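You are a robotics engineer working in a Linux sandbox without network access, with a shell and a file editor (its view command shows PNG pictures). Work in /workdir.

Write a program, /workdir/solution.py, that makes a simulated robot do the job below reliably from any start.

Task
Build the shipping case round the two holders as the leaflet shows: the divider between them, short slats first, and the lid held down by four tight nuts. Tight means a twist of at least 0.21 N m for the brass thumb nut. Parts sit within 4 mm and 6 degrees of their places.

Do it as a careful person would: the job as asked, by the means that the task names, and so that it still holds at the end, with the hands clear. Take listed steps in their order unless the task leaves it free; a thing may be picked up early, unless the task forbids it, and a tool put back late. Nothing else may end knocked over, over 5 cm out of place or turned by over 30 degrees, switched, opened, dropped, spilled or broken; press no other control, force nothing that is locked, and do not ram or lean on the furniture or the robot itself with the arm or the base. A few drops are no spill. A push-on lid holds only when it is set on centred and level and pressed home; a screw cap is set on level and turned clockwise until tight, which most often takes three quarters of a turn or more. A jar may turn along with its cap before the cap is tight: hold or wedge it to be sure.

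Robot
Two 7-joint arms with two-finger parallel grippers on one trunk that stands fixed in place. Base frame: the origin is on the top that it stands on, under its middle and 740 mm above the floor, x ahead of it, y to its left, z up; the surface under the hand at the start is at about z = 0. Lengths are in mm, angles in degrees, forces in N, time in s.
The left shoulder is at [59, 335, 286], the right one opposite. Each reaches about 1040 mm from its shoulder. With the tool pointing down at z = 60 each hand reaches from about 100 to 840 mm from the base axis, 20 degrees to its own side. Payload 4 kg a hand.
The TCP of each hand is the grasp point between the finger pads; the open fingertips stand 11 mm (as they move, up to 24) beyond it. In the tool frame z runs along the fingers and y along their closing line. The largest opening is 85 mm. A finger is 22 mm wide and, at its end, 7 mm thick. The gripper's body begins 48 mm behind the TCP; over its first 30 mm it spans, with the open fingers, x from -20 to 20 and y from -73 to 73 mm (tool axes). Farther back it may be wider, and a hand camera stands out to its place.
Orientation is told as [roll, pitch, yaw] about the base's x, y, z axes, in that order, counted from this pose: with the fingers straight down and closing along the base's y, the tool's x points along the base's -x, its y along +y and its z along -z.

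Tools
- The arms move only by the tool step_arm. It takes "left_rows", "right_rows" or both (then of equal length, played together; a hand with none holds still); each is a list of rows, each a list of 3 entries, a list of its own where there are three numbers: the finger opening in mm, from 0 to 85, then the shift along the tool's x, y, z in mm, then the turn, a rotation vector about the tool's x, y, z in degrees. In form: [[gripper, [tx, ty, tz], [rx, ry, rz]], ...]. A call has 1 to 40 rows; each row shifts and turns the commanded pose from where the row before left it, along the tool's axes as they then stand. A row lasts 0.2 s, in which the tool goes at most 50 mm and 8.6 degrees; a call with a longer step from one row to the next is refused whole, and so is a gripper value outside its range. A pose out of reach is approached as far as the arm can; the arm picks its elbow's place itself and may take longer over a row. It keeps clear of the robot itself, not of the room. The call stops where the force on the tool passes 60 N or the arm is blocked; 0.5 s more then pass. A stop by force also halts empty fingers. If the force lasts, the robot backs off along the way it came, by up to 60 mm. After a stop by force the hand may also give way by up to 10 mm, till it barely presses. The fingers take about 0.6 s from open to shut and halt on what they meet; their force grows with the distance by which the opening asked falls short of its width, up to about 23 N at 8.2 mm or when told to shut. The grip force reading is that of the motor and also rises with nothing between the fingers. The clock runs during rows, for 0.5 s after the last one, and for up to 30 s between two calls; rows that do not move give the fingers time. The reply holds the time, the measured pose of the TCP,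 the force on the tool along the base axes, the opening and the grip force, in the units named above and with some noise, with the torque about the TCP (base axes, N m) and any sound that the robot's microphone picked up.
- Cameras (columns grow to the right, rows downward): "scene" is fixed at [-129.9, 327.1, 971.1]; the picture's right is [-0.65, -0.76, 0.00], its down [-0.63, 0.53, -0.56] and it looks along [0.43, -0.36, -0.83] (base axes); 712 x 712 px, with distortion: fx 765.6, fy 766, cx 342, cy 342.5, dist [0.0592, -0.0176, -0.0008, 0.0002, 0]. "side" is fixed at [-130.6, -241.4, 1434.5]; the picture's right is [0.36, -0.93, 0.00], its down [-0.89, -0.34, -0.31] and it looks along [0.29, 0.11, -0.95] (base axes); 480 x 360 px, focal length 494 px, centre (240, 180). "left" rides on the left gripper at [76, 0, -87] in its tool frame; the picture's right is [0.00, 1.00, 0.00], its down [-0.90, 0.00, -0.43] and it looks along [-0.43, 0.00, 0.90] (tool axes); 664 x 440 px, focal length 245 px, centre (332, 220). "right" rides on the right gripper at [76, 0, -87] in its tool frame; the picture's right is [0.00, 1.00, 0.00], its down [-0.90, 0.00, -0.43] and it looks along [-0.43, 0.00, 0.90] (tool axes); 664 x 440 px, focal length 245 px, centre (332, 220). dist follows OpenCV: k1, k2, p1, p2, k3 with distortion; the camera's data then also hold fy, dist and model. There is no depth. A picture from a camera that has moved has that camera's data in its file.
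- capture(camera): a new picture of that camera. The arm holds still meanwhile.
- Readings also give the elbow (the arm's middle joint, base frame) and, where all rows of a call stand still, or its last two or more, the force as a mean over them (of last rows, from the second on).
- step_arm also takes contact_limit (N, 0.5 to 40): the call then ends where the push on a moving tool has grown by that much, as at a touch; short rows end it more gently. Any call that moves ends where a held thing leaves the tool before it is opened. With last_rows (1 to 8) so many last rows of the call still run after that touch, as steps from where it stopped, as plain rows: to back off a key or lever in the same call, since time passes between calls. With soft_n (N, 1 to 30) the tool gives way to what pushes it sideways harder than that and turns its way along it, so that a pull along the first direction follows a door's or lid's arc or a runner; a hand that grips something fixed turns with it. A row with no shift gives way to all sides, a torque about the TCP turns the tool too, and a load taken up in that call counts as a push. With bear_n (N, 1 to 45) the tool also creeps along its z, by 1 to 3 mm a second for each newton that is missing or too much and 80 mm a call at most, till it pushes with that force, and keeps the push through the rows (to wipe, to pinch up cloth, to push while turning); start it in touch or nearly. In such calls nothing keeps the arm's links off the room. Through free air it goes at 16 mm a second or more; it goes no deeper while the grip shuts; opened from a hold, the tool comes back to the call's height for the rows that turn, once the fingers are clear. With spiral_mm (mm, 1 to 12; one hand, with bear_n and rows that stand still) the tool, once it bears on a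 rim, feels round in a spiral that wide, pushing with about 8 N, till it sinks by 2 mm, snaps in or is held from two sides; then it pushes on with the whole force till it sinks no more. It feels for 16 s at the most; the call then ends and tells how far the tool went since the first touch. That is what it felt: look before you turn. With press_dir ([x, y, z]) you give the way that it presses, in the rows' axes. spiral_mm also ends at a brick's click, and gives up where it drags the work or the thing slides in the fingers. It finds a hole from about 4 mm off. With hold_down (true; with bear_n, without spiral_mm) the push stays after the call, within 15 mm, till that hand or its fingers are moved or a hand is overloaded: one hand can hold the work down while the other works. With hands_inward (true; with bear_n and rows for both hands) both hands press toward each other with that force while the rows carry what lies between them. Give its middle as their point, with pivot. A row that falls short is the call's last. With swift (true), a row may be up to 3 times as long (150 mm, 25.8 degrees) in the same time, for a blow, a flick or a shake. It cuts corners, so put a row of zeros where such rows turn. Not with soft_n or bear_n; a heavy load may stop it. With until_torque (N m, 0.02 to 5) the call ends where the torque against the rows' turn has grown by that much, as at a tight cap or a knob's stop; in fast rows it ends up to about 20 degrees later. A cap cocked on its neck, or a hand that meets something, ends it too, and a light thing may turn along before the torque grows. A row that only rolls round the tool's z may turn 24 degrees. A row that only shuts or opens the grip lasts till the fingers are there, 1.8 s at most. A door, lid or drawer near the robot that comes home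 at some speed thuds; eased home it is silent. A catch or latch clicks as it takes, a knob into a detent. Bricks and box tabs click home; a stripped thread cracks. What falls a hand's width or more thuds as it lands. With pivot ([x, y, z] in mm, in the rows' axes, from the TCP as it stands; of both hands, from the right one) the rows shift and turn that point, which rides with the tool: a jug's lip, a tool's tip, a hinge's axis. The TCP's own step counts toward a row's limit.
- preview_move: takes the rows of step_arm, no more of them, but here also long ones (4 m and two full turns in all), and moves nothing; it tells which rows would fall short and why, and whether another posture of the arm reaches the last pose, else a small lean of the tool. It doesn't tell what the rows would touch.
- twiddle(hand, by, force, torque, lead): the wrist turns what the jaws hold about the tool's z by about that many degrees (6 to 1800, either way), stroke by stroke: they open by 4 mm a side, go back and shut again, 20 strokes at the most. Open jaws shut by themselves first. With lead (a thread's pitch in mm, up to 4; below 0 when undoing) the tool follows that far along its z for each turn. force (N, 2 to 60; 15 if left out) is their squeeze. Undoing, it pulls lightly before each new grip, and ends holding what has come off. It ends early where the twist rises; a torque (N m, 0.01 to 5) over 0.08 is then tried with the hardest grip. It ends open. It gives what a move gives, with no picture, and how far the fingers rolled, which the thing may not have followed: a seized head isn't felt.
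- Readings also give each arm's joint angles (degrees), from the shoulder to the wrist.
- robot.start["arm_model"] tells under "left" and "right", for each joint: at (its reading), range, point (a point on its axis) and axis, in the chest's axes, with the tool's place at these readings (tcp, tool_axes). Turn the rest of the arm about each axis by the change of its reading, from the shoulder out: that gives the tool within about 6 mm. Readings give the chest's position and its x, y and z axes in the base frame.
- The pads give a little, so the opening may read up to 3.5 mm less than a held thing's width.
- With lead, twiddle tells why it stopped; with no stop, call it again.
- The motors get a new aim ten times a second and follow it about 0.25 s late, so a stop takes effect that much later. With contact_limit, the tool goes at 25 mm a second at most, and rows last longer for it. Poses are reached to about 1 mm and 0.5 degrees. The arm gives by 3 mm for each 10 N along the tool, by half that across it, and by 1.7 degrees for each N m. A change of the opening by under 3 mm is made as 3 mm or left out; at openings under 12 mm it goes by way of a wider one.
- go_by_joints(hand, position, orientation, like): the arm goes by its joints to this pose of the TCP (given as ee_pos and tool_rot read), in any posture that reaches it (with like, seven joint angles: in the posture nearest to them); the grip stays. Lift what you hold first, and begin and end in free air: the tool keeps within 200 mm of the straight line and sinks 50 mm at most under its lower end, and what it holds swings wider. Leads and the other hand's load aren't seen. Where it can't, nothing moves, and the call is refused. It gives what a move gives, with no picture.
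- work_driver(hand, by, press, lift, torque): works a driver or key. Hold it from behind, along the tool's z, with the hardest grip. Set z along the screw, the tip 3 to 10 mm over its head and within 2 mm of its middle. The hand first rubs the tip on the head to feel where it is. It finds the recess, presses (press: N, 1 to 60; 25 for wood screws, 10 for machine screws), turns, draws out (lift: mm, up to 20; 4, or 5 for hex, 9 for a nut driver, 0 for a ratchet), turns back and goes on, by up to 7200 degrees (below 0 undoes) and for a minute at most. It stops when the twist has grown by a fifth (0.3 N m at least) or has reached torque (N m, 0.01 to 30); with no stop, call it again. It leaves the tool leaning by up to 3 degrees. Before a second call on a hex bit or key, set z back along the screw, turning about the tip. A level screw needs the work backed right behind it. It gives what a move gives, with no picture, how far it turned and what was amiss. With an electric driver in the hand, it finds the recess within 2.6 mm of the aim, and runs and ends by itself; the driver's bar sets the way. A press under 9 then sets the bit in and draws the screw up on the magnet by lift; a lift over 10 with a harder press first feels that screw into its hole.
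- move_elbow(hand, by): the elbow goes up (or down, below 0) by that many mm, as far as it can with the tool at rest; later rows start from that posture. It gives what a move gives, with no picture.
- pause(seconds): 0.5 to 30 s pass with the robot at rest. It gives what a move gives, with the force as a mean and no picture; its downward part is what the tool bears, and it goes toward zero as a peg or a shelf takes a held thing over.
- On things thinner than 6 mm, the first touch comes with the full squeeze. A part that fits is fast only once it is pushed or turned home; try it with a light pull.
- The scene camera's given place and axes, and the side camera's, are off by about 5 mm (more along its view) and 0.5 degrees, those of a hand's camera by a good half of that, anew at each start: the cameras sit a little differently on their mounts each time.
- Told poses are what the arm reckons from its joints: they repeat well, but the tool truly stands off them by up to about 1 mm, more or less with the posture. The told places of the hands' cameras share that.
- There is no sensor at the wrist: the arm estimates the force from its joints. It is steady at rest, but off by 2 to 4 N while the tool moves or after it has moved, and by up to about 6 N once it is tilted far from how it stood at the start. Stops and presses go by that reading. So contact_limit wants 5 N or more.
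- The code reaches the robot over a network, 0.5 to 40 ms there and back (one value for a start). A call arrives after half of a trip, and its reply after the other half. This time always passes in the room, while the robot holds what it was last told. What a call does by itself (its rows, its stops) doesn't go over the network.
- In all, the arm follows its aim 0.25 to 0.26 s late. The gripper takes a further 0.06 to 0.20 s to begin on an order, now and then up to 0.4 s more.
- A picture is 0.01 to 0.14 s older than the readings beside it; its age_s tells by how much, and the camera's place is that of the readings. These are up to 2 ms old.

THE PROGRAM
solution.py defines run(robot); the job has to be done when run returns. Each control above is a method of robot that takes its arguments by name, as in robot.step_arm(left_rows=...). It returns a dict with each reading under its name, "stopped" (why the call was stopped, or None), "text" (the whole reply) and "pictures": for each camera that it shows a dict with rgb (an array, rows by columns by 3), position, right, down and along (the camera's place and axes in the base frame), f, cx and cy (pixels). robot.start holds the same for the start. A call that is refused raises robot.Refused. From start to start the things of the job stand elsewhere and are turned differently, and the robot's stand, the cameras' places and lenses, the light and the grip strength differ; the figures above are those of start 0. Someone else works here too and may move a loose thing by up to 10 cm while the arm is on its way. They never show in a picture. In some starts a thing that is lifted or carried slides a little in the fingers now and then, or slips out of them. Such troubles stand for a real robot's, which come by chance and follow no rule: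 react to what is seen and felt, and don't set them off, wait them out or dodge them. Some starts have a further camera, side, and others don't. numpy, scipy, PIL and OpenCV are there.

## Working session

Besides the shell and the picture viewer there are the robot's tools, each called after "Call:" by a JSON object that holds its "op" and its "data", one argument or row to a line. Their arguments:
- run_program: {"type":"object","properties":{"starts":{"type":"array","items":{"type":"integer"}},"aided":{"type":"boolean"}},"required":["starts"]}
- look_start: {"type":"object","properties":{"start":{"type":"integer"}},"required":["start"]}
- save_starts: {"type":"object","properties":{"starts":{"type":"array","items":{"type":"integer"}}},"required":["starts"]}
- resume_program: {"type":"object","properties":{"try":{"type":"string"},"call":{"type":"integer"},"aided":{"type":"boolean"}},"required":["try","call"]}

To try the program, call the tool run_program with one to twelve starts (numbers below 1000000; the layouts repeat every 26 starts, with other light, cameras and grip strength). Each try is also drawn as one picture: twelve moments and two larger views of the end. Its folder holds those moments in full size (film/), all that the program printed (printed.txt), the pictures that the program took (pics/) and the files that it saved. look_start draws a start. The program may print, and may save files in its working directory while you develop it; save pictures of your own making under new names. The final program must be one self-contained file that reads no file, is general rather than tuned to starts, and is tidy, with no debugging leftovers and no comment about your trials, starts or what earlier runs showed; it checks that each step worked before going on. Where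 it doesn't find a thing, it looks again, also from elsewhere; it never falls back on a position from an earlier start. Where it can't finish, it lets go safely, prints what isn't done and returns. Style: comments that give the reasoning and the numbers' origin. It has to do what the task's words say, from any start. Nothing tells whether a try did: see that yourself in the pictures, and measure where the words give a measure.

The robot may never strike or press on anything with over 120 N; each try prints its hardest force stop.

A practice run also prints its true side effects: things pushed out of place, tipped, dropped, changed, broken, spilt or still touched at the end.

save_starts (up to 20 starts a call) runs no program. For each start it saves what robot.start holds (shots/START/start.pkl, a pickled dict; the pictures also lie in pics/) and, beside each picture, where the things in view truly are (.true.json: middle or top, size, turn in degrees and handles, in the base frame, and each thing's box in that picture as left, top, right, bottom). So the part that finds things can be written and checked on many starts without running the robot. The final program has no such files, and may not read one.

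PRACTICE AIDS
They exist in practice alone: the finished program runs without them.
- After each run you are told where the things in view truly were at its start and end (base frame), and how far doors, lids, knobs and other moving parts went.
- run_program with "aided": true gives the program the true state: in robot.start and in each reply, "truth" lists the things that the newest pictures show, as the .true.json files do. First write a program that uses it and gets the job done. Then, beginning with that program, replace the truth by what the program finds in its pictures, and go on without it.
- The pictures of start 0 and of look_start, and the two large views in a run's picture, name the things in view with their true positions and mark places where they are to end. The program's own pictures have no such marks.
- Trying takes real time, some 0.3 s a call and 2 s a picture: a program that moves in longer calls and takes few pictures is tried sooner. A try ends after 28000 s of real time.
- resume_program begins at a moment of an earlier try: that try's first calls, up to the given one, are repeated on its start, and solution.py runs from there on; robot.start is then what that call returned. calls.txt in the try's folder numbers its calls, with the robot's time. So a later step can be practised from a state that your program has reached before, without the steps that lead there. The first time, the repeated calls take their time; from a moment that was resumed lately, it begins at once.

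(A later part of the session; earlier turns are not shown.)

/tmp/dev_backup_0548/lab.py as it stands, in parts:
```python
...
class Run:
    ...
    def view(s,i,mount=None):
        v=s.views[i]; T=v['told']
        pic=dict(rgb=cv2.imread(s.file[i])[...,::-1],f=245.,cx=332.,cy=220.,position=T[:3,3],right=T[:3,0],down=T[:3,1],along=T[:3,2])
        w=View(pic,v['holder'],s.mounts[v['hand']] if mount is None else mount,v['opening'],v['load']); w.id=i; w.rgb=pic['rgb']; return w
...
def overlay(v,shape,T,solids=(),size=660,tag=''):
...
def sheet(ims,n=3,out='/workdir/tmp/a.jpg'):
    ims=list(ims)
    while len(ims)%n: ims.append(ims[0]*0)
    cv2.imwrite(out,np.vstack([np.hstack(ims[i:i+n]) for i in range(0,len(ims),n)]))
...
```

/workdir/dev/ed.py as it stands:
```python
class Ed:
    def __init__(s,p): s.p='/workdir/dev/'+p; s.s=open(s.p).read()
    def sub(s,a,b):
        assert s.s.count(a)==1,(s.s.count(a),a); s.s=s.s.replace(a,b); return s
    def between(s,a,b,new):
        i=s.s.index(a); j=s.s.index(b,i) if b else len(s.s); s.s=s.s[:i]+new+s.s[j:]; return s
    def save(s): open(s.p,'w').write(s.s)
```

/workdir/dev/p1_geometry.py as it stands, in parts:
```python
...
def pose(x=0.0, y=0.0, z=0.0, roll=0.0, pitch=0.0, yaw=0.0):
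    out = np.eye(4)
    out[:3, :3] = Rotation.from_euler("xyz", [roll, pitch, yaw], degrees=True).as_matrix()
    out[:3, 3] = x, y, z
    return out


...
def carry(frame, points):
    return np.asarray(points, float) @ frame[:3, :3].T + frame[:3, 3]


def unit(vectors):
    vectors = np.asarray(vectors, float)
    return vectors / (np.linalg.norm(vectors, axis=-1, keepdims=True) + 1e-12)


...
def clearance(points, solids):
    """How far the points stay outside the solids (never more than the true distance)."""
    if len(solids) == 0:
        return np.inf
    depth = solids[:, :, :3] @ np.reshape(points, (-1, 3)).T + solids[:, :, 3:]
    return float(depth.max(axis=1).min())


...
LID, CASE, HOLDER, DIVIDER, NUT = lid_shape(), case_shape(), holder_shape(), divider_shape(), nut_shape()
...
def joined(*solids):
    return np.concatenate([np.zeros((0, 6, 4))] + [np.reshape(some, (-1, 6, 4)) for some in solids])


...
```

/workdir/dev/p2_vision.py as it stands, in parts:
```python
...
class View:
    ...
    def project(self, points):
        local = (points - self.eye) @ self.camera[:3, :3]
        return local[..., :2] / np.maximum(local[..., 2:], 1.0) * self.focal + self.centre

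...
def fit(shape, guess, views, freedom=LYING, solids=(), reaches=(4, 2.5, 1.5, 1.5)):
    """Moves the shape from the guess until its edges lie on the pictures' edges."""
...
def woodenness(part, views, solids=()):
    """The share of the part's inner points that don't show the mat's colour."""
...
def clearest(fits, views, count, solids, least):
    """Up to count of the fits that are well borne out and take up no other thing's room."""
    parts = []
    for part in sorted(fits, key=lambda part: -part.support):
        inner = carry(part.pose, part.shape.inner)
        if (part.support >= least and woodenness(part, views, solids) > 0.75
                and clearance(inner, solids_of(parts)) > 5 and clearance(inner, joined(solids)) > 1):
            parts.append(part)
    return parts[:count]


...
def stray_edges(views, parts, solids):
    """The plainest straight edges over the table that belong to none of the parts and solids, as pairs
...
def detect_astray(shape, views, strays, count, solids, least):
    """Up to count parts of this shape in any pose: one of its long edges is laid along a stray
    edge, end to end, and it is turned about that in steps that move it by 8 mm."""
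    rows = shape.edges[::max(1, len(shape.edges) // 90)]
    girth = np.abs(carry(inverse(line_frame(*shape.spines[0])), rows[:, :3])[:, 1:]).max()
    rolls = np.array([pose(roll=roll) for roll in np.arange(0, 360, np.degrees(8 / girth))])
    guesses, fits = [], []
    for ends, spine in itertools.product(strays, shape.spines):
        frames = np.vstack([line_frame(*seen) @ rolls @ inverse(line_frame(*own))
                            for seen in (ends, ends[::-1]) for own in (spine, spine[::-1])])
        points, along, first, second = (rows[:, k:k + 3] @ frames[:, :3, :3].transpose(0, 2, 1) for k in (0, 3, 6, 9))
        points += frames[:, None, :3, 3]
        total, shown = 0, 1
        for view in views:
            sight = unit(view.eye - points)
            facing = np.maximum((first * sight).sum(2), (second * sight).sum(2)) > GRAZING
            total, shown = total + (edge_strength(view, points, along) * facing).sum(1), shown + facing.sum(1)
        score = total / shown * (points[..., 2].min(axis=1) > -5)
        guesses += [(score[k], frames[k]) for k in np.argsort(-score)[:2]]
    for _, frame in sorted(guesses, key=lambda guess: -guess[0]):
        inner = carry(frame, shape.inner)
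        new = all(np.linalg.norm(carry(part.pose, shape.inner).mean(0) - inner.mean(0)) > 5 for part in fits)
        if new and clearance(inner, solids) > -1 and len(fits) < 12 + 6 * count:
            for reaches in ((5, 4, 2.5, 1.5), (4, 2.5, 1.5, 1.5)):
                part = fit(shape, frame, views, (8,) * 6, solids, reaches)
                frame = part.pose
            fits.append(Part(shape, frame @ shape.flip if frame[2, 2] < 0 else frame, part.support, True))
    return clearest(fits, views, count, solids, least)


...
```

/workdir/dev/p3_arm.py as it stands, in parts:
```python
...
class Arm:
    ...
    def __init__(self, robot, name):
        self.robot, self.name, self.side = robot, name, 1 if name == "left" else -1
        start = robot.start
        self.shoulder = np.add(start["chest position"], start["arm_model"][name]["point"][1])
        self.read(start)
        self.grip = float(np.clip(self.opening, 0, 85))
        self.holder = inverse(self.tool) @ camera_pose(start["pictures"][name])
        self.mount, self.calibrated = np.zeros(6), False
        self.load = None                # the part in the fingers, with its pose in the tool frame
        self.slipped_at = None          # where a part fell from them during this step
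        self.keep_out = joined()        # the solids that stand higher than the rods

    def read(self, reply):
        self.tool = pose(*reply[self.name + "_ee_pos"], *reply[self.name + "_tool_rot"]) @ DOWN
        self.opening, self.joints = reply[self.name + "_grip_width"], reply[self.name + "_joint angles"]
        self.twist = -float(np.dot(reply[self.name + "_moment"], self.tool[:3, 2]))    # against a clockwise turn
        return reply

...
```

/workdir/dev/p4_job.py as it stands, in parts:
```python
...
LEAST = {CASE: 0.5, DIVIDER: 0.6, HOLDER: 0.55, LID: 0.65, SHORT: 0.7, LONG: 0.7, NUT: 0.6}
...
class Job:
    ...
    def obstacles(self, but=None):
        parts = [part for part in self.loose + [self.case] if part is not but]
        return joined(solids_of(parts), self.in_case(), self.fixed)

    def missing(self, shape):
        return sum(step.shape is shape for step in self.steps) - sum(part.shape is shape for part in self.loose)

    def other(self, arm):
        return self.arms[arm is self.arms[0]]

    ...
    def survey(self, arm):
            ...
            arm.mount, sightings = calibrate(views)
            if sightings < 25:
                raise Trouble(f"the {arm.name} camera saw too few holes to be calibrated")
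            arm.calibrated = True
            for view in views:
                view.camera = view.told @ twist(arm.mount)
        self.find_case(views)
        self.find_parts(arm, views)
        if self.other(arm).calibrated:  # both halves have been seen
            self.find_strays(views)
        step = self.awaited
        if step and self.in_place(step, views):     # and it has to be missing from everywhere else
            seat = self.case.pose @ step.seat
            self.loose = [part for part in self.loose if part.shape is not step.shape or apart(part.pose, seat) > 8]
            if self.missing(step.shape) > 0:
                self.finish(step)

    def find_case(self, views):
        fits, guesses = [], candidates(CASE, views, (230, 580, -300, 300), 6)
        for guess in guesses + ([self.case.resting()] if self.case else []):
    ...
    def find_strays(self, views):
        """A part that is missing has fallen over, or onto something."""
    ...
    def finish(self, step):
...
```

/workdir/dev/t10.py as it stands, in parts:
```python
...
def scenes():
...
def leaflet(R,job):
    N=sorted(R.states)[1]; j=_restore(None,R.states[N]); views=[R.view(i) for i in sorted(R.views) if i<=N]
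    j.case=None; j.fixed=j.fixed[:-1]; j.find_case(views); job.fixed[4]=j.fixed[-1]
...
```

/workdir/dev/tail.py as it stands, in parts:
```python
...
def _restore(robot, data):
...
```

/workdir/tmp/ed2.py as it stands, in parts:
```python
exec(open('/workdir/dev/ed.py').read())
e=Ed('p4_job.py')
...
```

```bash
cd /workdir && sed -n 341,670p dev/p4_job.py
```

```text
            picks = [Plan(cost + more, arm, part, grasp, width, opening)
                     for part in self.in_reach(arm, parts) for grasp, width, cost in odd_grasps(part)
                     for more, opening in sorted(self.approaches(arm, part, grasp, width))[:1]]
            found = 0
            for plan in sorted(picks, key=lambda plan: plan.cost):
                cost, meeting = min(self.meetings(arm, plan.grasp, plan.opening, takes, step.shape),
                                    key=lambda option: option[0], default=(0, None))
                if meeting:
                    yield plan._replace(cost=plan.cost + cost, meeting=meeting)
                    found += 1
                if found > 20:
                    break

    def plan(self, step):
        """The simplest plan with most room to spare; after setbacks the less simple ones count too.
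        A part that has gone astray is taken first, since it may lie on the others."""
        parts = [part for part in self.loose if part.shape is step.shape]
        for group in ([part for part in parts if part.astray and self.setbacks < 4], parts):
            plans = list(self.direct_plans(step, group, False))
            if not plans or self.setbacks > 1:
                plans += self.direct_plans(step, group, True)
            if group and (not plans or self.setbacks > 2):
                plans += self.two_handed_plans(step, group)
            if plans:
                return min(plans, key=lambda plan: plan.cost)
        raise Trouble(f"no {step.shape.name} can be had")

    def seize(self, arm, part, grasp, width, back, solids):
        """Closes the fingers on the part, coming from the direction back. It may have been moved since
        it was last seen, so it is found again from afar, from close by and between the open fingers."""
        def aim(distance=0):
            return shifted(part.pose @ grasp, distance * back)

        views = [arm.look()]
        self.locate_part(part, views, solids)
        if np.linalg.norm((aim(HOVER) - arm.tool)[:3, 3]) > 20:
            arm.move(aim(HOVER))
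            views.append(arm.look())
            self.locate_part(part, views[-1:], solids)
            self.locate_part(part, views, solids)
        if arm.feel(aim()):
            raise Trouble(f"the fingers met something on the way to the {part.shape.name}")
        self.locate_part(part, [arm.look()] + views[-1:], solids)
        if np.linalg.norm((aim() - arm.tool)[:3, 3]) > 1.2:
            arm.feel(aim())
        arm.set_grip(0)
        if not -2.8 < arm.opening - width < 2.8 + width / 15:       # a tapered part is met where it is widest
            raise Trouble(f"the fingers didn't close on the {part.shape.name}")
        # Closing has squared the part to the pads; only its place in their plane is as it was.
        x, _, z, _, swing, _ = untwist(inverse(arm.tool) @ aim())
        arm.load = Part(part.shape, pose(x, 0, z, pitch=swing) @ inverse(grasp))

    def pick(self, plan):
        arm, part, tool = plan.arm, plan.part, plan.part.resting() @ plan.grasp
        self.make_way_for(arm)
        self.tried.append(tool)
        self.loose.remove(part)
        arm.grip = float(plan.opening)
        arm.travel(arm.aloft(shifted(tool, HOVER * upward(tool))))
        self.seize(arm, part, plan.grasp, plan.width, upward(tool), self.obstacles())
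        self.taken_from = part.pose
        if part.shape is DIVIDER and not part.astray:       # its stand stays behind
            self.keep_clear_of(box((-45, 45), (-18, 18), (-STAND_BOTTOM, 22), part.pose))
        way = [shifted(arm.tool, 25 * Z), arm.aloft(shifted(arm.tool, 30 * Z))]
        if not part.astray:
            arm.move(*way)
        elif arm.feel(way[-1], 2 * TOUCH):
            raise Trouble(f"the {part.shape.name} is caught on something")

    def hand_over(self, giver, tool, take):
        """The giver holds its part out at that pose and the other hand takes it over."""
        taker = self.other(giver)
        giver.travel(tool)
        self.locate_load(giver)
        part = Part(giver.load.shape, giver.tool @ giver.load.pose, astray=True)
        try:
            taker.grip = part.shape.width + 20
            taker.travel(part.pose @ take @ pose(z=-STAND_OFF))
            self.seize(taker, part, take, part.shape.width, -taker.tool[:3, 2],
                       moved(hand_solids(round(giver.opening)), giver.tool))
            giver.load, self.taken_from, self.busy = None, None, taker
        finally:
            empty = taker if giver.load else giver
            empty.set_grip(min(empty.opening + 16, 85))
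            empty.move(empty.tool @ pose(z=-STAND_OFF))
            empty.park()

    # ---- putting it in

    def vantages(self, arm, view, hover):
        """Poses near hover from which, with that from hover itself, the camera sees all four rods
        past the fingers and their load."""
        rods = carry(self.case.pose, [(x, y, z) for x, y in RODS for z in np.linspace(40, ROD_TOP - 2, 24)])
        corners = carry(arm.load.pose, 1.25 * arm.load.shape.feet)

        def sight(tool):
            there = view.from_tool(tool)
            return (there.sees(rods, self.in_case()) / np.linalg.norm(rods - there.eye, axis=1)).reshape(4, -1).sum(1)

        tools = [shifted(hover, shift) for shift in itertools.product(*[(-150, -100, -50, 0, 50, 100, 150)] * 2, (15, 70))]
        tools = [tool for tool in tools if arm.strain(tool) < 0.97
                 and clearance(carry(tool, np.vstack([hand_points(20), corners])), self.fixed) > 30]
        sights, seen, chosen = [sight(tool) for tool in tools], sight(hover), []
        while tools and len(chosen) < 2 and (not chosen or seen.min() < 0.02):
            k = np.argmax([np.sum(np.sqrt(seen + more)) for more in sights])
            chosen.append(tools.pop(k))
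            seen = seen + sights.pop(k)
        return sorted(chosen, key=lambda tool: apart(tool, arm.tool))

    def misfit(self, arm, seat):
        """How far the held part's feet are off their places sideways, and their heights."""
        feet = carry(inverse(self.case.pose) @ arm.tool @ arm.load.pose, arm.load.shape.feet)
        return np.linalg.norm((feet - carry(seat, arm.load.shape.feet))[:, :2], axis=1).max(), feet[:, 2]

    def line_up(self, arm, step):
        """Brings the held part to just over where it begins to engage; gives the seat aimed at."""
        view = self.locate_load(arm)
        _, seat = self.easiest(self.seats(arm, step, arm.load.pose), arm.yaw(arm.tool))
        if seat is None:
            raise Trouble(f"the {step.shape.name} can't be brought to its place in this grip")
        views = []
        for tool in self.vantages(arm, view, self.tool_at(seat, arm.load.pose, TRAVEL_Z)):
            arm.travel(tool)
            views.append(arm.look())
        self.locate_case(views)
        self.awaited = step
        arm.travel(self.tool_at(seat, arm.load.pose, TRAVEL_Z))
        views.append(self.locate_load(arm))
        self.locate_case(views)
        if step.entry < ROD_TOP:
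            if arm.feel(self.tool_at(seat, arm.load.pose, step.entry + 16)):
                raise Trouble(f"the {step.shape.name} met something on its way down")
            self.locate_case(views + [self.locate_load(arm)])
        # The joints stick by about 0.6 mm, so the aim is corrected in short moves that all go down.
        for gap in (9, 5, 3, 2):
            arm.feel(self.tool_at(seat, arm.load.pose, step.entry + gap))
            if gap < 9 and self.misfit(arm, seat)[0] < 0.8:
                break
        return seat

    def insert(self, arm, step):
        """Lowers the held part onto what guides it and lets go; False if it didn't engage."""
        seat = self.line_up(arm, step)
        drops = step.release > step.seat[2, 3]
        for force in (TOUCH, 1.5 * TOUCH, 2 * TOUCH):
            arm.feel(self.tool_at(seat, arm.load.pose, step.release - (0 if drops else 3)), force)
            self.locate_load(arm)
            off, heights = self.misfit(arm, seat)
            if off < 4 and heights.max() < step.release + (8 if drops else 4):
                arm.load = None
                arm.set_grip(step.shape.width + 8)
                arm.move(arm.aloft(shifted(arm.tool, 30 * Z)))
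                return True
            if off > 4 or heights.min() > step.entry - 4:
                break                   # it stands on the rim; if it only rubs, it is aimed anew and pushed on
        arm.feel(shifted(arm.tool, (step.entry + 5 - heights.min()) * Z), 2 * TOUCH)
        arm.move(arm.aloft(arm.tool))
        return False

    def in_place(self, step, views):
        """Whether the pictures show the step's part in the case. A slat may hang askew on the rods,
        by 4 degrees at most, until the next layer lands on it."""
        hangs = itertools.product(np.arange(8, step.release - step.seat[2, 3] + 1, 8), (0, 3.5, -3.5))
        guesses = (self.case.pose @ step.seat @ pose(z=lift, pitch=lean) for lift, lean in [(0, 0), *hangs])
        return any(fit(step.shape, guess, views, SEATED, self.in_case()).support > 0.6 for guess in guesses)

    def put_in(self, step):
        plan = self.plan(step)
        self.pick(plan)
        if plan.meeting:
            self.hand_over(plan.arm, *plan.meeting)
        arm = self.busy
        if not any(self.insert(arm, step) for _ in range(4)):
            raise Trouble(f"the {step.shape.name} doesn't go in")
        if not self.in_place(step, [arm.look()]):
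            arm.move(shifted(arm.tool, (-40, 0, 40)))
            if not self.in_place(step, [arm.look()]):
                raise Trouble(f"the {step.shape.name} isn't to be seen in its place")

    # ---- the nuts

    @staticmethod
    def holds_fast(arm):
        """Turns the nut with the full grip, in small steps. Once it stands still, its corners (it is 2 mm
        wider over them, every 45 degrees) force the pads apart: then it has had all the twist that
        the fingers can give. Gives the greatest twist read, or None if the nut just turned on."""
        idle, twists = arm.twist, []
        arm.set_grip(0)
        narrowest = arm.opening
        while len(twists) < 7 or (len(twists) < 25 and max(twists[-2:]) > 0.3):
            arm.roll(7, THREAD_PITCH)
            twists.append(arm.twist - idle)
            if arm.opening > narrowest + 1.2:
                return max(twists)
            narrowest = min(narrowest, arm.opening)
        return None

    def locate_nut(self, step, views, play):
        """The nut on its rod, at whatever height; play is how far off the rod's place it may be."""
        guesses = [self.case.pose @ shifted(step.seat, lift * Z) for lift in (0, 4, THREAD_TOP - NUT_SEAT)]
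        nut = max((fit(NUT, guess, views, (play, play, 4, 0.3, 0.3, 0.01), reaches=FAR)
                   for guess in guesses), key=lambda part: part.support)
        if nut.support < LEAST[NUT] - 0.1:
            raise Trouble("the nut isn't to be seen on its rod")
        return nut.pose

    def tighten(self, step):
        """Runs the nut down and tightens it, in strokes as long as the wrist's range."""
        arm = max(self.arms, key=lambda arm: arm.side * step.seat[1, 3])
        self.make_way_for(arm)
        grasp = self.case.pose @ step.seat @ pinch(0.5, NUT_HEIGHT, NUT.width, 0)
        first_yaw = arm.middle_yaw(grasp) + STROKE / 2 + 8 * arm.side

        def turned():
            return (first_yaw - arm.yaw(arm.tool) + 10) % 360 - 10

        def look_from_both_sides():
            """Two pictures half a turn apart place the nut against the very axis that the hand turns about."""
            views = [arm.look()]
            arm.roll(-turned() if turned() > 130 else 180)
            return self.locate_nut(step, views + [arm.look()], 3)

        arm.grip = NUT.width + 9
        arm.travel(pose(*grasp[:3, 3] + 40 * Z, yaw=first_yaw - 180) @ DOWN)
        nut = look_from_both_sides()
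        grasp = pose(*nut[:2, 3], grasp[2, 3], yaw=first_yaw) @ DOWN
        # Until it is about down by its height in the pictures, or the twist rises, it is just spun.
        free_strokes = int(360 * (nut[2, 3] + 0.5 - NUT_SEAT) / THREAD_PITCH // STROKE)
        for stroke in range(12):
            if arm.feel(grasp):
                raise Trouble("the fingers met something beside the nut")
            reached = self.holds_fast(arm) if stroke >= free_strokes else arm.set_grip(0)
            if reached is not None:
                break
            if abs(arm.opening - NUT.width - 1) > 3:
                raise Trouble("the fingers didn't close on the nut")
            # The twist reading is noisy by up to 0.2 N m, so nothing less can end a stroke.
            if arm.roll(STROKE - turned(), THREAD_PITCH, until_torque=0.25):
                free_strokes = 0
            arm.set_grip(NUT.width + 9)
            arm.roll(-turned())
        else:
            raise Trouble("the nut doesn't get tight")
        arm.set_grip(NUT.width + 9)
        arm.move(shifted(arm.tool, 40 * Z))
        gap = look_from_both_sides()[2, 3] - NUT_SEAT
        print(f"A nut stands fast at {reached:.2f} N m, {gap:.1f} mm from its seat.")
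        if gap > 3:
            raise Trouble("the nut binds before it is down")
        if stroke > 0:                  # it has drawn the stack together, which may have slackened the others
            self.steps += self.tight
            self.tight = []

    # ---- the whole job

    def finish(self, step):
        self.steps.remove(step)
        self.awaited, self.tried, self.setbacks = None, [], 0
        for arm in self.arms:
            arm.slipped_at = None
        if isinstance(step, Tightening):
            self.tight.append(step)
            next(part for part in self.built if part.shape is NUT and apart(part.pose, step.seat) < 1).pose = step.seat
        else:
            self.built.append(Part(step.shape, step.seat))
        if step.shape is LID:           # nuts are small and hide easily; now the table is clear
            self.stale = list(self.arms)

    def put_back(self, arm):
        """Sets the held part down where it was taken from, or else where there is most room. It goes
        down slowly all the way, since it may hang otherwise than is thought."""
        self.make_way_for(arm)
        places = [self.taken_from] if self.taken_from is not None else [
            pose(x, y * arm.side, yaw=yaw) for x in range(250, 551, 50) for y in range(200, 551, 50) for yaw in range(0, 360, 90)]
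        solids, bulk = self.obstacles(), arm.bulk()
        tool = max((place @ inverse(arm.load.pose) for place in places),
                   key=lambda tool: (arm.strain(tool) < 0.95, clearance(carry(tool, bulk), solids)))
        arm.travel(arm.aloft(tool))
        self.awaited = None
        arm.feel(shifted(tool, -2 * Z))
        arm.load = None

    def clear_hands(self):
        """Empties the hands and lifts them."""
        for arm in self.arms:
            if arm.load:
                self.put_back(arm)
            if arm.grip == 0:
                arm.set_grip(min(arm.opening + 9, 85))
            if differ(arm.tool, arm.aloft(arm.tool)):
                arm.move(arm.aloft(arm.tool))

    def attempt(self):
        """Does the next step, after a new look round if one is due."""
        try:
            self.clear_hands()
            while self.stale:
                self.survey(self.stale[0])
                self.stale = [arm for arm in self.stale if arm is not self.busy]
            step = self.steps[0]
            if isinstance(step, Tightening):
                self.tighten(step)
            else:
                self.put_in(step)
            self.finish(step)
        except (Trouble, self.arms[0].robot.Refused) as trouble:
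            print(f"Looking again: {trouble}.")
            self.setbacks += 1
            other = self.other(self.busy)
            self.stale = [self.busy, other] if other in self.stale or self.setbacks > 1 else [self.busy]

    def run(self):
        while self.steps and self.setbacks < 7:
            self.attempt()
        try:
            self.clear_hands()
            for arm in self.arms:
                arm.park()
        except Trouble as trouble:
            print(f"The hands couldn't be put away: {trouble}.")
        left = [step.shape.name if step.shape else "tightening of a nut" for step in self.steps]
        print(f"Not done: {', '.join(left)}." if left else "The case is built and its four nuts are tight.")


def run(robot):
    Job(robot).run()
```

```bash
cd /workdir && cat dev/tail.py dev/build.py dev/t10.py dev/dropper.py dev/e4.py dev/nonuts.py dev/lg
```

```text
# ================================================================ debugging (dev builds only)
import pickle, time, traceback, os, base64
_LOG = open("log.txt", "w"); _FITS = []; _VIEWS = []; _T0 = time.time()
_SHAPES = {s.name: s for s in globals().values() if isinstance(s, Shape)}
def _say(*a):
    print(*a, file=_LOG); _LOG.flush()
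def _fmt(T, tool=False):
    return "(%.1f %.1f %.1f | %.1f %.1f %.1f)" % (*T[:3, 3], *angles(T @ DOWN if tool else T))

class _Proxy:
    def __init__(s, robot, n):
        s._r, s.n, s.start, s.Refused, s.t = robot, n, robot.start, robot.Refused, 0
    def __getattr__(s, name):
        def call(**kw):
            s.n += 1; t0 = time.time()
            try: out = getattr(s._r, name)(**kw)
            except s.Refused as e: _say("#%d REFUSED %s" % (s.n, name), str(e)[:300]); raise
            if name == "capture": return out
            if name == "preview_move": _say("#%d preview" % s.n, out["text"][:600]); return out
            h = kw.get("hand") or ("left" if "left_rows" in kw else "right")
            s.t = out["time"]
            extra = [l for l in out["text"].split("\n") if l.startswith("heard") or (name != "step_arm" and not l.startswith(("left", "right", "chest", "time")))]
            _say("#%d t%.1f r%.1f %s %s" % (s.n, s.t, time.time() - t0, name, h), {k: (len(v) if k.endswith("rows") else np.round(v, 1).tolist() if isinstance(v, list) else v) for k, v in kw.items() if k != "hand"}, out[h + "_ee_pos"], out[h + "_tool_rot"],
                 "F", out[h + "_ft_force"], "M", out[h + "_moment"], "w", out[h + "_grip_width"], "g%.0f" % out[h + "_gripper_force"], "q", np.round(out[h + "_joint angles"]).astype(int).tolist(), (out["stopped"] or "")[:150], extra or "")
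            return out
        return call

_look = Arm.look
def _look2(self):
    v = _look(self); v.id = self.robot.n
    _VIEWS.append(dict(id=v.id, hand=self.name, told=v.told, holder=self.holder, mount=self.mount.copy(), opening=v.opening, load=v.load))
    return v
Arm.look = _look2
_fit = fit; _quiet = [0]; _steady = [0]
def fit(shape, guess, views, *a, **k):
    p = _fit(shape, guess, views, *a, **k)
    if not _quiet[0] and shape.name != "hole":
        inh = bool(np.allclose(views[0].tool, np.eye(4)))
        if inh and a[0] is STEADY: _steady[0] = len(_FITS)
        _FITS.append(dict(shape=shape.name, guess=guess, pose=p.pose, support=p.support, views=[v.id for v in views], in_hand=inh, a=a, k=k))
        if not (inh and a[0] is SLID and not np.allclose(guess, _FITS[_steady[0]]["guess"])): _say("   fit%d" % (len(_FITS) - 1), shape.name, "hand" if inh else "", [v.id for v in views], _fmt(p.pose), "moved", np.round(untwist(inverse(guess) @ p.pose), 1).tolist(), "s%.2f" % p.support)
    return p
_detect = detect
def detect(shape, *a, **k):
    _quiet[0] += 1; t = time.time()
    try: ps = _detect(shape, *a, **k)
    finally: _quiet[0] -= 1
    _say("   detect", shape.name, "%.1fs" % (time.time() - t), *[_fmt(p.pose) + "s%.2f" % p.support for p in ps])
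    return ps
_detect_astray = detect_astray
def detect_astray(shape, *a, **k):
    _quiet[0] += 1; t = time.time()
    try: ps = _detect_astray(shape, *a, **k)
    finally: _quiet[0] -= 1
    _say("   astray", shape.name, "%.1fs" % (time.time() - t), *[_fmt(p.pose) + "s%.2f" % p.support for p in ps])
    return ps
_plan = Job.plan
def _plan2(self, step):
    t = time.time(); p = _plan(self, step)
    _say("   plan %.1fs cost %.1f" % (time.time() - t, p.cost), p.arm.name, "ASTRAY" if p.part.astray else "", _fmt(p.part.pose), "tool", _fmt(p.part.pose @ p.grasp, True), "w%.0f o%.0f" % (p.width, p.opening),
         "MEET " + _fmt(p.meeting[0], True) + _fmt(p.meeting[0] @ inverse(p.grasp) @ p.meeting[1], True) if p.meeting else "")
    return p
Job.plan = _plan2
_in_place = Job.in_place
def _in_place2(self, step, views):
    _quiet[0] += len(views) > 1
    try: r = _in_place(self, step, views)
    finally: _quiet[0] -= len(views) > 1
    if len(views) > 1: _say("   in_place", step.shape.name, r)
    return r
Job.in_place = _in_place2
_calibrate = calibrate
def calibrate(views):
    m = _calibrate(views); _say("   calibrate", np.round(m[0], 2), m[1]); return m
_find_case = Job.find_case
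def _find_case2(self, views):
    _quiet[0] += 1
    try: _find_case(self, views)
    finally: _quiet[0] -= 1
    _say("   case", _fmt(self.case.pose), "s%.2f" % self.case.support)
Job.find_case = _find_case2
_misfit = Job.misfit
def _misfit2(self, *a):
    m = _misfit(self, *a); _say("   misfit %.2f" % m[0], np.round(m[1], 1)); return m
Job.misfit = _misfit2
_ll = Job.locate_load
def _ll2(self, arm):
    v = _ll(arm)
    if not np.allclose(arm.load.pose, _FITS[_steady[0]]["pose"]): _say("   SLID to", _fmt(arm.load.pose), "s%.2f" % arm.load.support)
    return v
Job.locate_load = _ll2
_tinit = Trouble.__init__
def _tinit2(self, *a):
    _tinit(self, *a); _say("!! TROUBLE", *a)
Trouble.__init__ = _tinit2

def _pp(p): return p and (p.shape.name, p.pose, p.support)
def _up(p): return p and Part(_SHAPES[p[0]], p[1], p[2])
class _P(pickle.Pickler):
    def persistent_id(s, o):
        if isinstance(o, Shape): return "S" + o.name
        if isinstance(o, _Proxy): return "robot"
    def reducer_override(s, o):
        if type(o).__name__ in ("Job", "Arm", "Part", "Step", "Tightening") and not isinstance(o, type): return (dict, (), None, None, iter([("__c", type(o).__name__), *vars(o).items()]))
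        return NotImplemented
def _dump(job):
    import io; f = io.BytesIO(); _P(f).dump(job); return f.getvalue()
def _restore(robot, data):
    import io
    class U(pickle.Unpickler):
        def persistent_load(s, k): return robot if k == "robot" else _SHAPES[k[1:]]
    memo = {}
    def build(o):
        if isinstance(o, list): return [build(x) for x in o]
        if isinstance(o, dict) and "__c" in o:
            if id(o) not in memo:
                c = globals()[o["__c"]]; memo[id(o)] = n = c.__new__(c); vars(n).update({k: build(v) for k, v in o.items() if k != "__c"})
            return memo[id(o)]
        return o
    raw = U(io.BytesIO(data)).load(); job = build(raw); job.setbacks = 0
    if robot:
        for arm in job.arms: arm.read(robot.start)
    return job
_STATES = {}
def _mark(job, what):
    n = job.arms[0].robot.n; _STATES[n] = _dump(job)
    _say("== call %d real %.0fs:" % (n, time.time() - _T0), what)
def _marked(name):
    f = getattr(Job, name)
    def g(self, *a, **k):
        _mark(self, "%s, %d steps left, next %s" % (name, len(self.steps), getattr(self.steps[0].shape, "name", "tighten") if self.steps else "")); return f(self, *a, **k)
    setattr(Job, name, g)
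for _n in ("put_in", "survey", "insert", "tighten", "hand_over"):
    if hasattr(Job, _n): _marked(_n)

_RESUME = None
def experiment(job): job.run()
#EXPERIMENT
def run(robot):
    job = None
    try:
        if _RESUME:
            n, d = pickle.loads(base64.b64decode(_RESUME)); proxy = _Proxy(robot, n); job = _restore(proxy, d)
        else:
            proxy = _Proxy(robot, 0); job = Job(proxy)
        experiment(job)
    except Exception:
        traceback.print_exc(); _say(traceback.format_exc())
    finally:
        if job: _mark(job, "end")
        pickle.dump(dict(fits=_FITS, views=_VIEWS, states=_STATES), open("log.pkl", "wb"))
        print("end: real %.0f s, robot %.0f s, %d calls, %d steps left" % (time.time() - _T0, proxy.t, proxy.n, len(job.steps)))
"""build.py [final | debug [RUN CALL] [exp=FILE]]"""
import sys, pickle, base64, glob
d='/workdir/dev/'
src=''.join(open(d+f).read() for f in ('p1_geometry.py','p2_vision.py','p3_arm.py','p4_job.py'))
args=[a for a in sys.argv[1:] if '=' not in a]; opts=dict(a.split('=') for a in sys.argv[1:] if '=' in a)
if args and args[0]=='debug':
    tail=open(d+'tail.py').read()
    if len(args)>2:
        S=pickle.load(open(glob.glob('/workdir/runs/%03d_start%s/log.pkl'%(int(args[1].partition('_')[0]),args[1].partition('_')[2] or '*'))[0],'rb'))['states']; n=int(args[2])
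        tail=tail.replace('_RESUME = None','_RESUME = %r'%base64.b64encode(pickle.dumps((n,S[n]))))
    if 'exp' in opts: tail=tail.replace('#EXPERIMENT',''.join(open(d+f).read() for f in opts['exp'].split(',')))
    src+=tail
open('/workdir/solution.py','w').write(src)
compile(src,'solution.py','exec'); print(len(src.split('\n')),'lines')
# recall of the stray finder on the drop scenes
exec(open('/workdir/dev/fallen.py').read())
def scenes():
    for R,s,n,shape,ids in cases(): yield R,n,shape,ids
    for name in ('24_0','24_1','24_4','24_5'):
        R=Run(name); shape=None; first=None
        for l in open(R.dir+'/log.txt'):
            m=re.match(r'!! TROUBLE the (.*) slipped',l)
            if m: shape=m.group(1); first=None
            m=re.match(r'== call (\d+) .*: (survey|put_in|end)',l)
            if m and shape:
                n=int(m.group(1))
                if first is None: first=n
                else: yield R,n,SH[shape],[i for i in sorted(R.views) if first<i<=n]; shape=None
def leaflet(R,job):
    N=sorted(R.states)[1]; j=_restore(None,R.states[N]); views=[R.view(i) for i in sorted(R.views) if i<=N]
    j.case=None; j.fixed=j.fixed[:-1]; j.find_case(views); job.fixed[4]=j.fixed[-1]
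if __name__=='__main__':
  want=[int(a) for a in sys.argv[1:]]
  for k,(R,n,shape,ids) in enumerate(scenes()):
    if want and k not in want: continue
    job=_restore(None,R.states[n]); views=[R.view(i) for i in ids]; leaflet(R,job)
    for p in job.loose+job.built+[job.case]: p.astray=getattr(p,'astray',False)
    job.loose=[p for p in job.loose if not p.astray]
    if job.missing(shape)<=0: print(k,'not missing'); continue
    t=time.time(); S=stray_edges(views,job.loose,job.obstacles()); t1=time.time()
    F=detect_astray(shape,views,S,job.missing(shape),job.obstacles(),.4)
    print(k,R.dir[-10:],shape.name,job.missing(shape),'%.1f %.1fs'%(t1-t,time.time()-t1),*['%s s%.2f;'%(fmt(p.pose),p.support) for p in F],flush=True)
# practice only: lets go of the load at a chosen row of a carry, as a slip would
_rng = np.random.default_rng(0); _drop = dict(rows=None, n=0)
def DROP(shape, n): return None
_pick = Job.pick
def _pick2(self, plan):
    part = plan.part; _drop["n"] += 1; _drop["rows"] = DROP(part.shape, _drop["n"])
    if _drop["rows"] is not None: _say("~~ will drop", part.shape.name, "after rows", _drop["rows"])
    return _pick(self, plan)
Job.pick = _pick2
_send = Arm.send
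def _send2(self, rows, **options):
    k = _drop["rows"]
    if self.load is None or k is None or len(rows) > 38: return _send(self, rows, **options)
    if k >= len(rows):
        _drop["rows"] -= len(rows); return _send(self, rows, **options)
    _drop["rows"] = None; w = self.load.shape.width + 7
    _say("~~ dropping near", _fmt(functools.reduce(np.matmul, (twist(np.r_[s, t]) for _, s, t in rows[:k + 1]), self.tool), True))
    self.read(self.robot.step_arm(**{self.name + "_rows": rows[:k] + [[w, *r[1:]] for r in rows[k:k + 3]] + [[w, [0, 0, 0], [0, 0, 0]]]}))
    return _send(self, [[0.0, [0, 0, 0], [0, 0, 0]]])
Arm.send = _send2
def _seed(job):
    global _rng
    _rng = np.random.default_rng(int(abs(job.arms[0].robot.start["right_ee_pos"][0]) * 1000 + abs(job.arms[0].robot.start["left_ee_pos"][1]) * 10))
# drops one holder and several slats at random rows, and lets the job recover; ends after the first two layers
_done = set()
def DROP(shape, n):
    job = _J[0]; k = len(job.steps)
    if k in _done or shape is DIVIDER or _rng.random() > (0.4 if shape is HOLDER else 0.6): return None
    _done.add(k)
    return int(_rng.choice([4, 5, 6, *_rng.integers(8, 30, 2)]))
_J = []
def experiment(job):
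    _seed(job); _J.append(job)
    while len(job.steps) > 17 and job.setbacks < 6: job.attempt()
    job.clear_hands()
def experiment(job):
    job.steps = [s for s in job.steps if s.shape]
    job.run()
#!/bin/bash
# lg RUN_START PATTERN BEFORE AFTER [max]
r=${1%_*}; s=${1#*_}
grep -m ${5:-99} -B$3 -A$4 -- "$2" /workdir/runs/$(printf %03d $r)_start$s/log.txt | sed -E "s/ M \[[^]]*\]//; s/step_arm //; s/'(left|right)_rows': //; s/'contact_limit': /cl/; s/; the commanded pose.*//; s/ r[0-9.]+ / /" | cut -c1-${W:-210}
```

```bash
cd /workdir && cat dev/fallen.py dev/lab.py && time python3 dev/t10.py 42 28 29 39 40
```

```text
exec(open('/workdir/dev/lab.py').read().split("if __name__")[0])
import io,re
_tail=open('/workdir/dev/tail.py').read()
_SHAPES=SH
exec(_tail[_tail.index('def _restore'):_tail.index('_STATES = {}')])
def cases(run=23,starts=(0,1,3,4,5,6,8,9)):
    for s in starts:
        R=Run(f'{run}_{s}'); L=open(R.dir+'/log.txt').read().split('\n'); shape=None; first=None
        for l in L:
            m=re.match(r'!! TROUBLE the (.*) slipped',l)
            if m: shape=m.group(1)
            m=re.match(r'== call (\d+) .*: survey,',l)
            if m: first=int(m.group(1))
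            m=re.match(r'== call (\d+) .*: surveyed',l)
            if m and shape:
                n=int(m.group(1)); yield R,s,n,SH[shape],[i for i in sorted(R.views) if first<i<=n]; shape=None
"""offline helpers: R=Run(8); R.view(id), R.show([fit numbers])"""
import pickle,glob,json,sys,time
exec(''.join(open('/workdir/dev/'+f).read() for f in ('p1_geometry.py','p2_vision.py','p3_arm.py','p4_job.py')))
np.set_printoptions(suppress=True,precision=2,linewidth=200)
SH={s.name:s for s in list(globals().values()) if isinstance(s,Shape)}
def fmt(T): return "(%.1f %.1f %.1f | %.1f %.1f %.1f)" % (*T[:3, 3], *angles(T))
class Run:
    def __init__(s,n):
        n,_,st=str(n).partition('_'); s.dir=glob.glob(f'/workdir/runs/{int(n):03d}_start'+(st or '*'))[0]; d=pickle.load(open(s.dir+'/log.pkl','rb'))
        s.fits,s.states=d['fits'],d['states']; s.views={v['id']:v for v in d['views']}
        s.mounts={}
        for v in d['views']: s.mounts[v['hand']]=v['mount']
        s.files=sorted(glob.glob(s.dir+'/pics/*.png'),key=lambda f:int(f.split('/')[-1].split('_')[0]))
        s.files=[f for f in s.files if not f.split('/')[-1].startswith('000')][-len(s.views):]
        s.file=dict(zip(sorted(s.views),s.files))
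    def view(s,i,mount=None):
        v=s.views[i]; T=v['told']
        pic=dict(rgb=cv2.imread(s.file[i])[...,::-1],f=245.,cx=332.,cy=220.,position=T[:3,3],right=T[:3,0],down=T[:3,1],along=T[:3,2])
        w=View(pic,v['holder'],s.mounts[v['hand']] if mount is None else mount,v['opening'],v['load']); w.id=i; w.rgb=pic['rgb']; return w
    def fit_views(s,k):
        f=s.fits[k]; return [s.view(i).in_hand() if f['in_hand'] else s.view(i) for i in f['views']]
    def refit(s,k,**kw):
        f=s.fits[k]; return fit(SH[f['shape']],f['guess'],s.fit_views(k),*f['a'],**{**f['k'],**kw})
    def draw(s,k,which=-1,size=660,part=None):
        f=s.fits[k]; solids=f['k'].get('solids',f['a'][1] if len(f['a'])>1 else ())
        return overlay(s.fit_views(k)[which],SH[f['shape']],f['pose'] if part is None else part.pose,solids,size,'fit%d'%k)
def overlay(v,shape,T,solids=(),size=660,tag=''):
    rows=usable_edges(v,shape.edges,T,solids)
    if not len(rows): return cv2.resize(v.rgb[...,::-1],(size,size))
    _,px,n=trace(v,rows,T); off,st=find_steps(v,px,n,1.5)
    c=(px.min(0)+px.max(0))/2; h=max((px.max(0)-px.min(0)).max()/2+15,40); z=size/2/h
    M=np.array([[z,0,size/2-z*c[0]],[0,z,size/2-z*c[1]]]); im=cv2.warpAffine(np.ascontiguousarray(v.rgb[...,::-1]),M,(size,size),flags=cv2.INTER_CUBIC)
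    for p,o,t in zip(px,off,st):
        q=M@np.r_[p,1]; cv2.circle(im,tuple(int(a*16) for a in q),24,(0,255,0) if t>5 and abs(o)<.7 else (0,0,255) if t>5 else (255,0,0),-1,cv2.LINE_AA,4)
    cv2.putText(im,'%s v%d'%(tag,v.id),(5,20),0,.6,(0,255,255),2); return im
def sheet(ims,n=3,out='/workdir/tmp/a.jpg'):
    ims=list(ims)
    while len(ims)%n: ims.append(ims[0]*0)
    cv2.imwrite(out,np.vstack([np.hstack(ims[i:i+n]) for i in range(0,len(ims),n)]))
if __name__=='__main__':
    R=Run(sys.argv[1])
    if sys.argv[2]=='v':
        ims=[]
        for i in map(int,sys.argv[3:]):
            im=cv2.imread(R.file[i]); cv2.putText(im,str(i),(5,25),0,.8,(0,0,255),2); ims.append(im)
        sheet(ims,min(3,len(ims)) if len(ims)!=4 else 2)
    else: sheet([R.draw(*map(int,k.split(':'))) for k in sys.argv[2:]],min(3,len(sys.argv)-2))
28 023_start8 holder 1 1.7 24.9s (442.6 -222.6 36.3 | 30.5 -35.6 176.5) s0.45;
29 023_start8 holder 2 0.8 18.9s (574.7 -434.0 35.7 | 0.7 -85.8 109.1) s0.71;
39 024_start0 short slat 1 1.5 3.5s
40 024_start0 short slat 2 1.2 5.7s (204.5 -465.1 9.0 | 89.9 0.3 -174.2) s0.94; (206.7 -445.6 13.1 | -32.0 0.1 -174.2) s0.43;
42 024_start1 holder 1 1.1 16.5s
real	1m32.919s
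user	1m32.826s
sys	0m0.520s
```

```bash
cd /workdir && cat > tmp/d42.py <<'E'
exec(open('/workdir/dev/t10.py').read().split("if __name__")[0])
import sys
T={42:pose(546,-360,31,85.5,2.1,-172),28:pose(442,-223,34,33,-37,176)}
for k,(R,n,shape,ids) in enumerate(scenes()):
    if k not in T: continue
    job=_restore(None,R.states[n]); views=[R.view(i) for i in ids]; leaflet(R,job)
    for p in job.loose+job.built+[job.case]: p.astray=getattr(p,'astray',False)
    job.loose=[p for p in job.loose if not p.astray]
    print(k,ids,[(p.shape.name,fmt(p.pose)) for p in job.loose])
    sol=job.obstacles()
    p=fit(shape,T[k],views,(8,)*6,sol,(5,4,2.5,1.5)); p=fit(shape,p.pose,views,(8,)*6,sol)
    print(fmt(p.pose),p.support,woodenness(p,views,sol),clearance(carry(p.pose,shape.inner),sol),[round(clearance(carry(p.pose,shape.inner),s[None]),1) for s in job.fixed])
    S=stray_edges(views,job.loose,sol)
    for sp in [carry(p.pose@pose(yaw=y),s) for s in shape.spines for y in (0,180)]:
        d=[min(np.linalg.norm(e-sp,axis=1).max(),np.linalg.norm(e[::-1]-sp,axis=1).max()) for e in S]
        d2=[min(np.linalg.norm(e[:,None]-sp[None],axis=2).min(),99)+np.linalg.norm(np.cross(e-sp[0],unit(sp[1]-sp[0])),axis=1).max() for e in S]
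        print(sp.round().tolist(),np.argmin(d),round(min(d),1),np.argmin(d2),round(min(d2),1))
    sheet([overlay(v,shape,p.pose,sol,440) for v in views],4,f'/workdir/tmp/a{k}.jpg')
E
python3 tmp/d42.py
```

```text
28 [64, 66, 68, 70, 72, 74, 76, 78, 80, 82, 84, 86] [('long slat', '(271.5 164.7 -0.2 | 0.2 0.1 11.6)'), ('long slat', '(296.8 274.4 -0.2 | -0.1 -0.1 175.7)'), ('long slat', '(291.1 468.2 -0.0 | 0.1 -0.1 174.6)'), ('long slat', '(274.3 380.1 0.0 | -0.1 0.1 0.6)'), ('long slat', '(308.9 226.0 -0.3 | 0.2 0.1 0.4)'), ('long slat', '(280.2 319.8 -0.1 | -0.1 0.1 0.7)'), ('holder', '(549.7 -377.2 -0.5 | -0.1 0.1 154.0)'), ('lid', '(212.3 -20.6 -0.1 | 0.0 0.2 79.0)'), ('short slat', '(229.1 -300.9 0.6 | 0.0 0.0 4.9)'), ('short slat', '(260.6 -345.4 0.4 | 0.2 -0.0 0.2)'), ('short slat', '(278.7 -484.4 0.6 | 0.2 -0.1 9.8)'), ('short slat', '(189.1 -185.6 0.3 | -0.1 -0.0 2.5)'), ('short slat', '(178.9 -391.1 0.6 | -0.3 -0.0 172.7)'), ('short slat', '(224.2 -235.7 0.5 | -0.0 -0.0 3.6)')]
(442.0 -223.6 35.1 | 33.7 -37.3 175.9) 0.7865329512893983 1.0 -0.8952140020394381 [373.9, 394.6, 434.7, 111.6, -0.9, 332.3]
[[478.0, -251.0, 27.0], [577.0, -179.0, 128.0]] 31 24.5 28 3.3
[[406.0, -196.0, 43.0], [479.0, -105.0, 151.0]] 3 25.1 25 2.6
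[[422.0, -247.0, 70.0], [501.0, -174.0, 186.0]] 45 10.2 4 2.4
[[462.0, -200.0, 1.0], [554.0, -110.0, 93.0]] 31 77.3 87 115.0
42 [65, 67, 69, 71, 73, 75, 77, 79, 81, 83, 85, 87] [('long slat', '(204.3 421.1 -0.4 | 0.0 -0.2 4.3)'), ('long slat', '(282.1 371.4 -0.1 | -0.2 0.2 179.4)'), ('long slat', '(272.6 322.9 -0.0 | -0.2 0.2 180.0)'), ('long slat', '(275.0 230.2 0.0 | -0.2 0.2 177.3)'), ('long slat', '(225.0 175.9 -0.1 | -0.1 0.1 177.8)'), ('long slat', '(306.1 271.6 0.1 | -0.2 0.1 178.5)'), ('nut', '(555.0 349.5 0.6 | 0.0 0.0 -0.0)'), ('nut', '(488.1 386.7 0.1 | 0.0 0.0 0.0)'), ('holder', '(406.7 -241.5 -0.5 | 0.3 0.0 14.1)'), ('lid', '(189.0 15.5 -0.7 | -0.1 0.1 89.8)'), ('short slat', '(238.7 -293.5 0.0 | 0.2 -0.2 4.1)'), ('short slat', '(218.8 -344.9 0.0 | -0.0 -0.1 -0.5)'), ('short slat', '(204.4 -175.8 -0.4 | 0.1 0.2 160.8)'), ('short slat', '(248.6 -252.9 -0.3 | -0.1 -0.1 1.3)'), ('short slat', '(213.0 -385.3 -0.2 | 0.1 -0.0 0.1)'), ('short slat', '(198.0 -448.8 -0.3 | -0.1 0.1 166.9)'), ('nut', '(391.0 -476.2 -0.4 | 0.0 0.0 0.0)'), ('nut', '(370.0 -390.3 -0.4 | 0.0 -0.0 0.0)')]
(546.2 -360.1 31.4 | 85.8 2.2 -172.2) 0.7938931297709924 1.0 0.393568750324107 [370.3, 493.4, 433.0, 101.4, 0.4, 429.7]
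[[580.0, -358.0, 63.0], [570.0, -201.0, 85.0]] 2 7.8 10 2.1
[[512.0, -363.0, 0.0], [478.0, -208.0, 1.0]] 5 70.6 41 80.0
[[511.0, -367.0, 60.0], [476.0, -214.0, 81.0]] 0 2.6 0 1.1
[[582.0, -353.0, 3.0], [573.0, -195.0, 5.0]] 2 78.8 18 126.4
```

```bash
cd /workdir && python3 - <<'E'
exec(open('/workdir/dev/ed.py').read())
Ed('p2_vision.py').sub("clearance(inner, joined(solids)) > 1):","clearance(inner, joined(solids)) > (-2 if part.astray else 1)):").sub("if new and clearance(inner, solids) > -1 and","if new and clearance(inner, solids) > -2.5 and").save()
Ed('p4_job.py').sub("""        for arm in self.arms:
            arm.slipped_at = None
        if isinstance""","""        if isinstance""").sub("""        if self.other(arm).calibrated:  # both halves have been seen
            self.find_strays(views)
""","""        if self.other(arm).calibrated:  # both halves have been seen
            self.find_strays(views)
""").sub("""            if self.missing(step.shape) > 0:
                self.finish(step)
""","""            if self.missing(step.shape) > 0:
                self.finish(step)
        if all(self.missing(shape) <= 0 for shape in LEAST if shape is not NUT or self.steps[0].shape is NUT):
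            arm.slipped_at = None
""").save()
Ed('p3_arm.py').sub("# where a part fell from them during this step","# where a part fell from them that hasn't been found yet").save()
E
python3 dev/t10.py 42 28 29 39 40
```

```text
28 023_start8 holder 1 1.1 21.5s (442.0 -223.6 35.1 | 33.7 -37.3 175.9) s0.79;
29 023_start8 holder 2 1.3 22.1s (442.0 -223.6 35.0 | 33.5 -37.4 176.1) s0.73; (574.7 -434.0 35.7 | 0.7 -85.8 109.1) s0.71;
39 024_start0 short slat 1 1.6 3.4s (525.2 -239.5 19.6 | 88.8 1.5 -89.9) s0.61;
40 024_start0 short slat 2 1.0 4.1s (204.5 -465.1 9.0 | 89.9 0.3 -174.2) s0.94; (206.7 -445.6 13.1 | -32.0 0.1 -174.2) s0.43;
42 024_start1 holder 1 1.1 15.9s (546.1 -360.1 31.5 | 85.9 2.2 -172.2) s0.80;
```

```bash
cd /workdir && cat > tmp/d39.py <<'E'
exec(open('/workdir/dev/t10.py').read().split("if __name__")[0])
for k,(R,n,shape,ids) in enumerate(scenes()):
    if k not in (39,40): continue
    print(k,ids)
    ims=[]
    for i in ids:
        v=R.view(i); c=v.project(np.array([(525,-151,75.) if k==39 else (205,-451,10.)]))[0]; z=2.5
        M=np.array([[z,0,200-z*c[0]],[0,z,200-z*c[1]]]); ims.append(cv2.warpAffine(np.ascontiguousarray(v.rgb[...,::-1]),M,(400,400),flags=cv2.INTER_CUBIC))
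    sheet(ims,4,f'/workdir/tmp/a{k}.jpg')
E
python3 tmp/d39.py
```

```text
39 [159, 161, 163, 165, 167, 169, 171, 173, 175, 177, 179, 181]
40 [213, 215, 217, 219, 221, 223, 225, 227, 229, 231, 233, 235]
```

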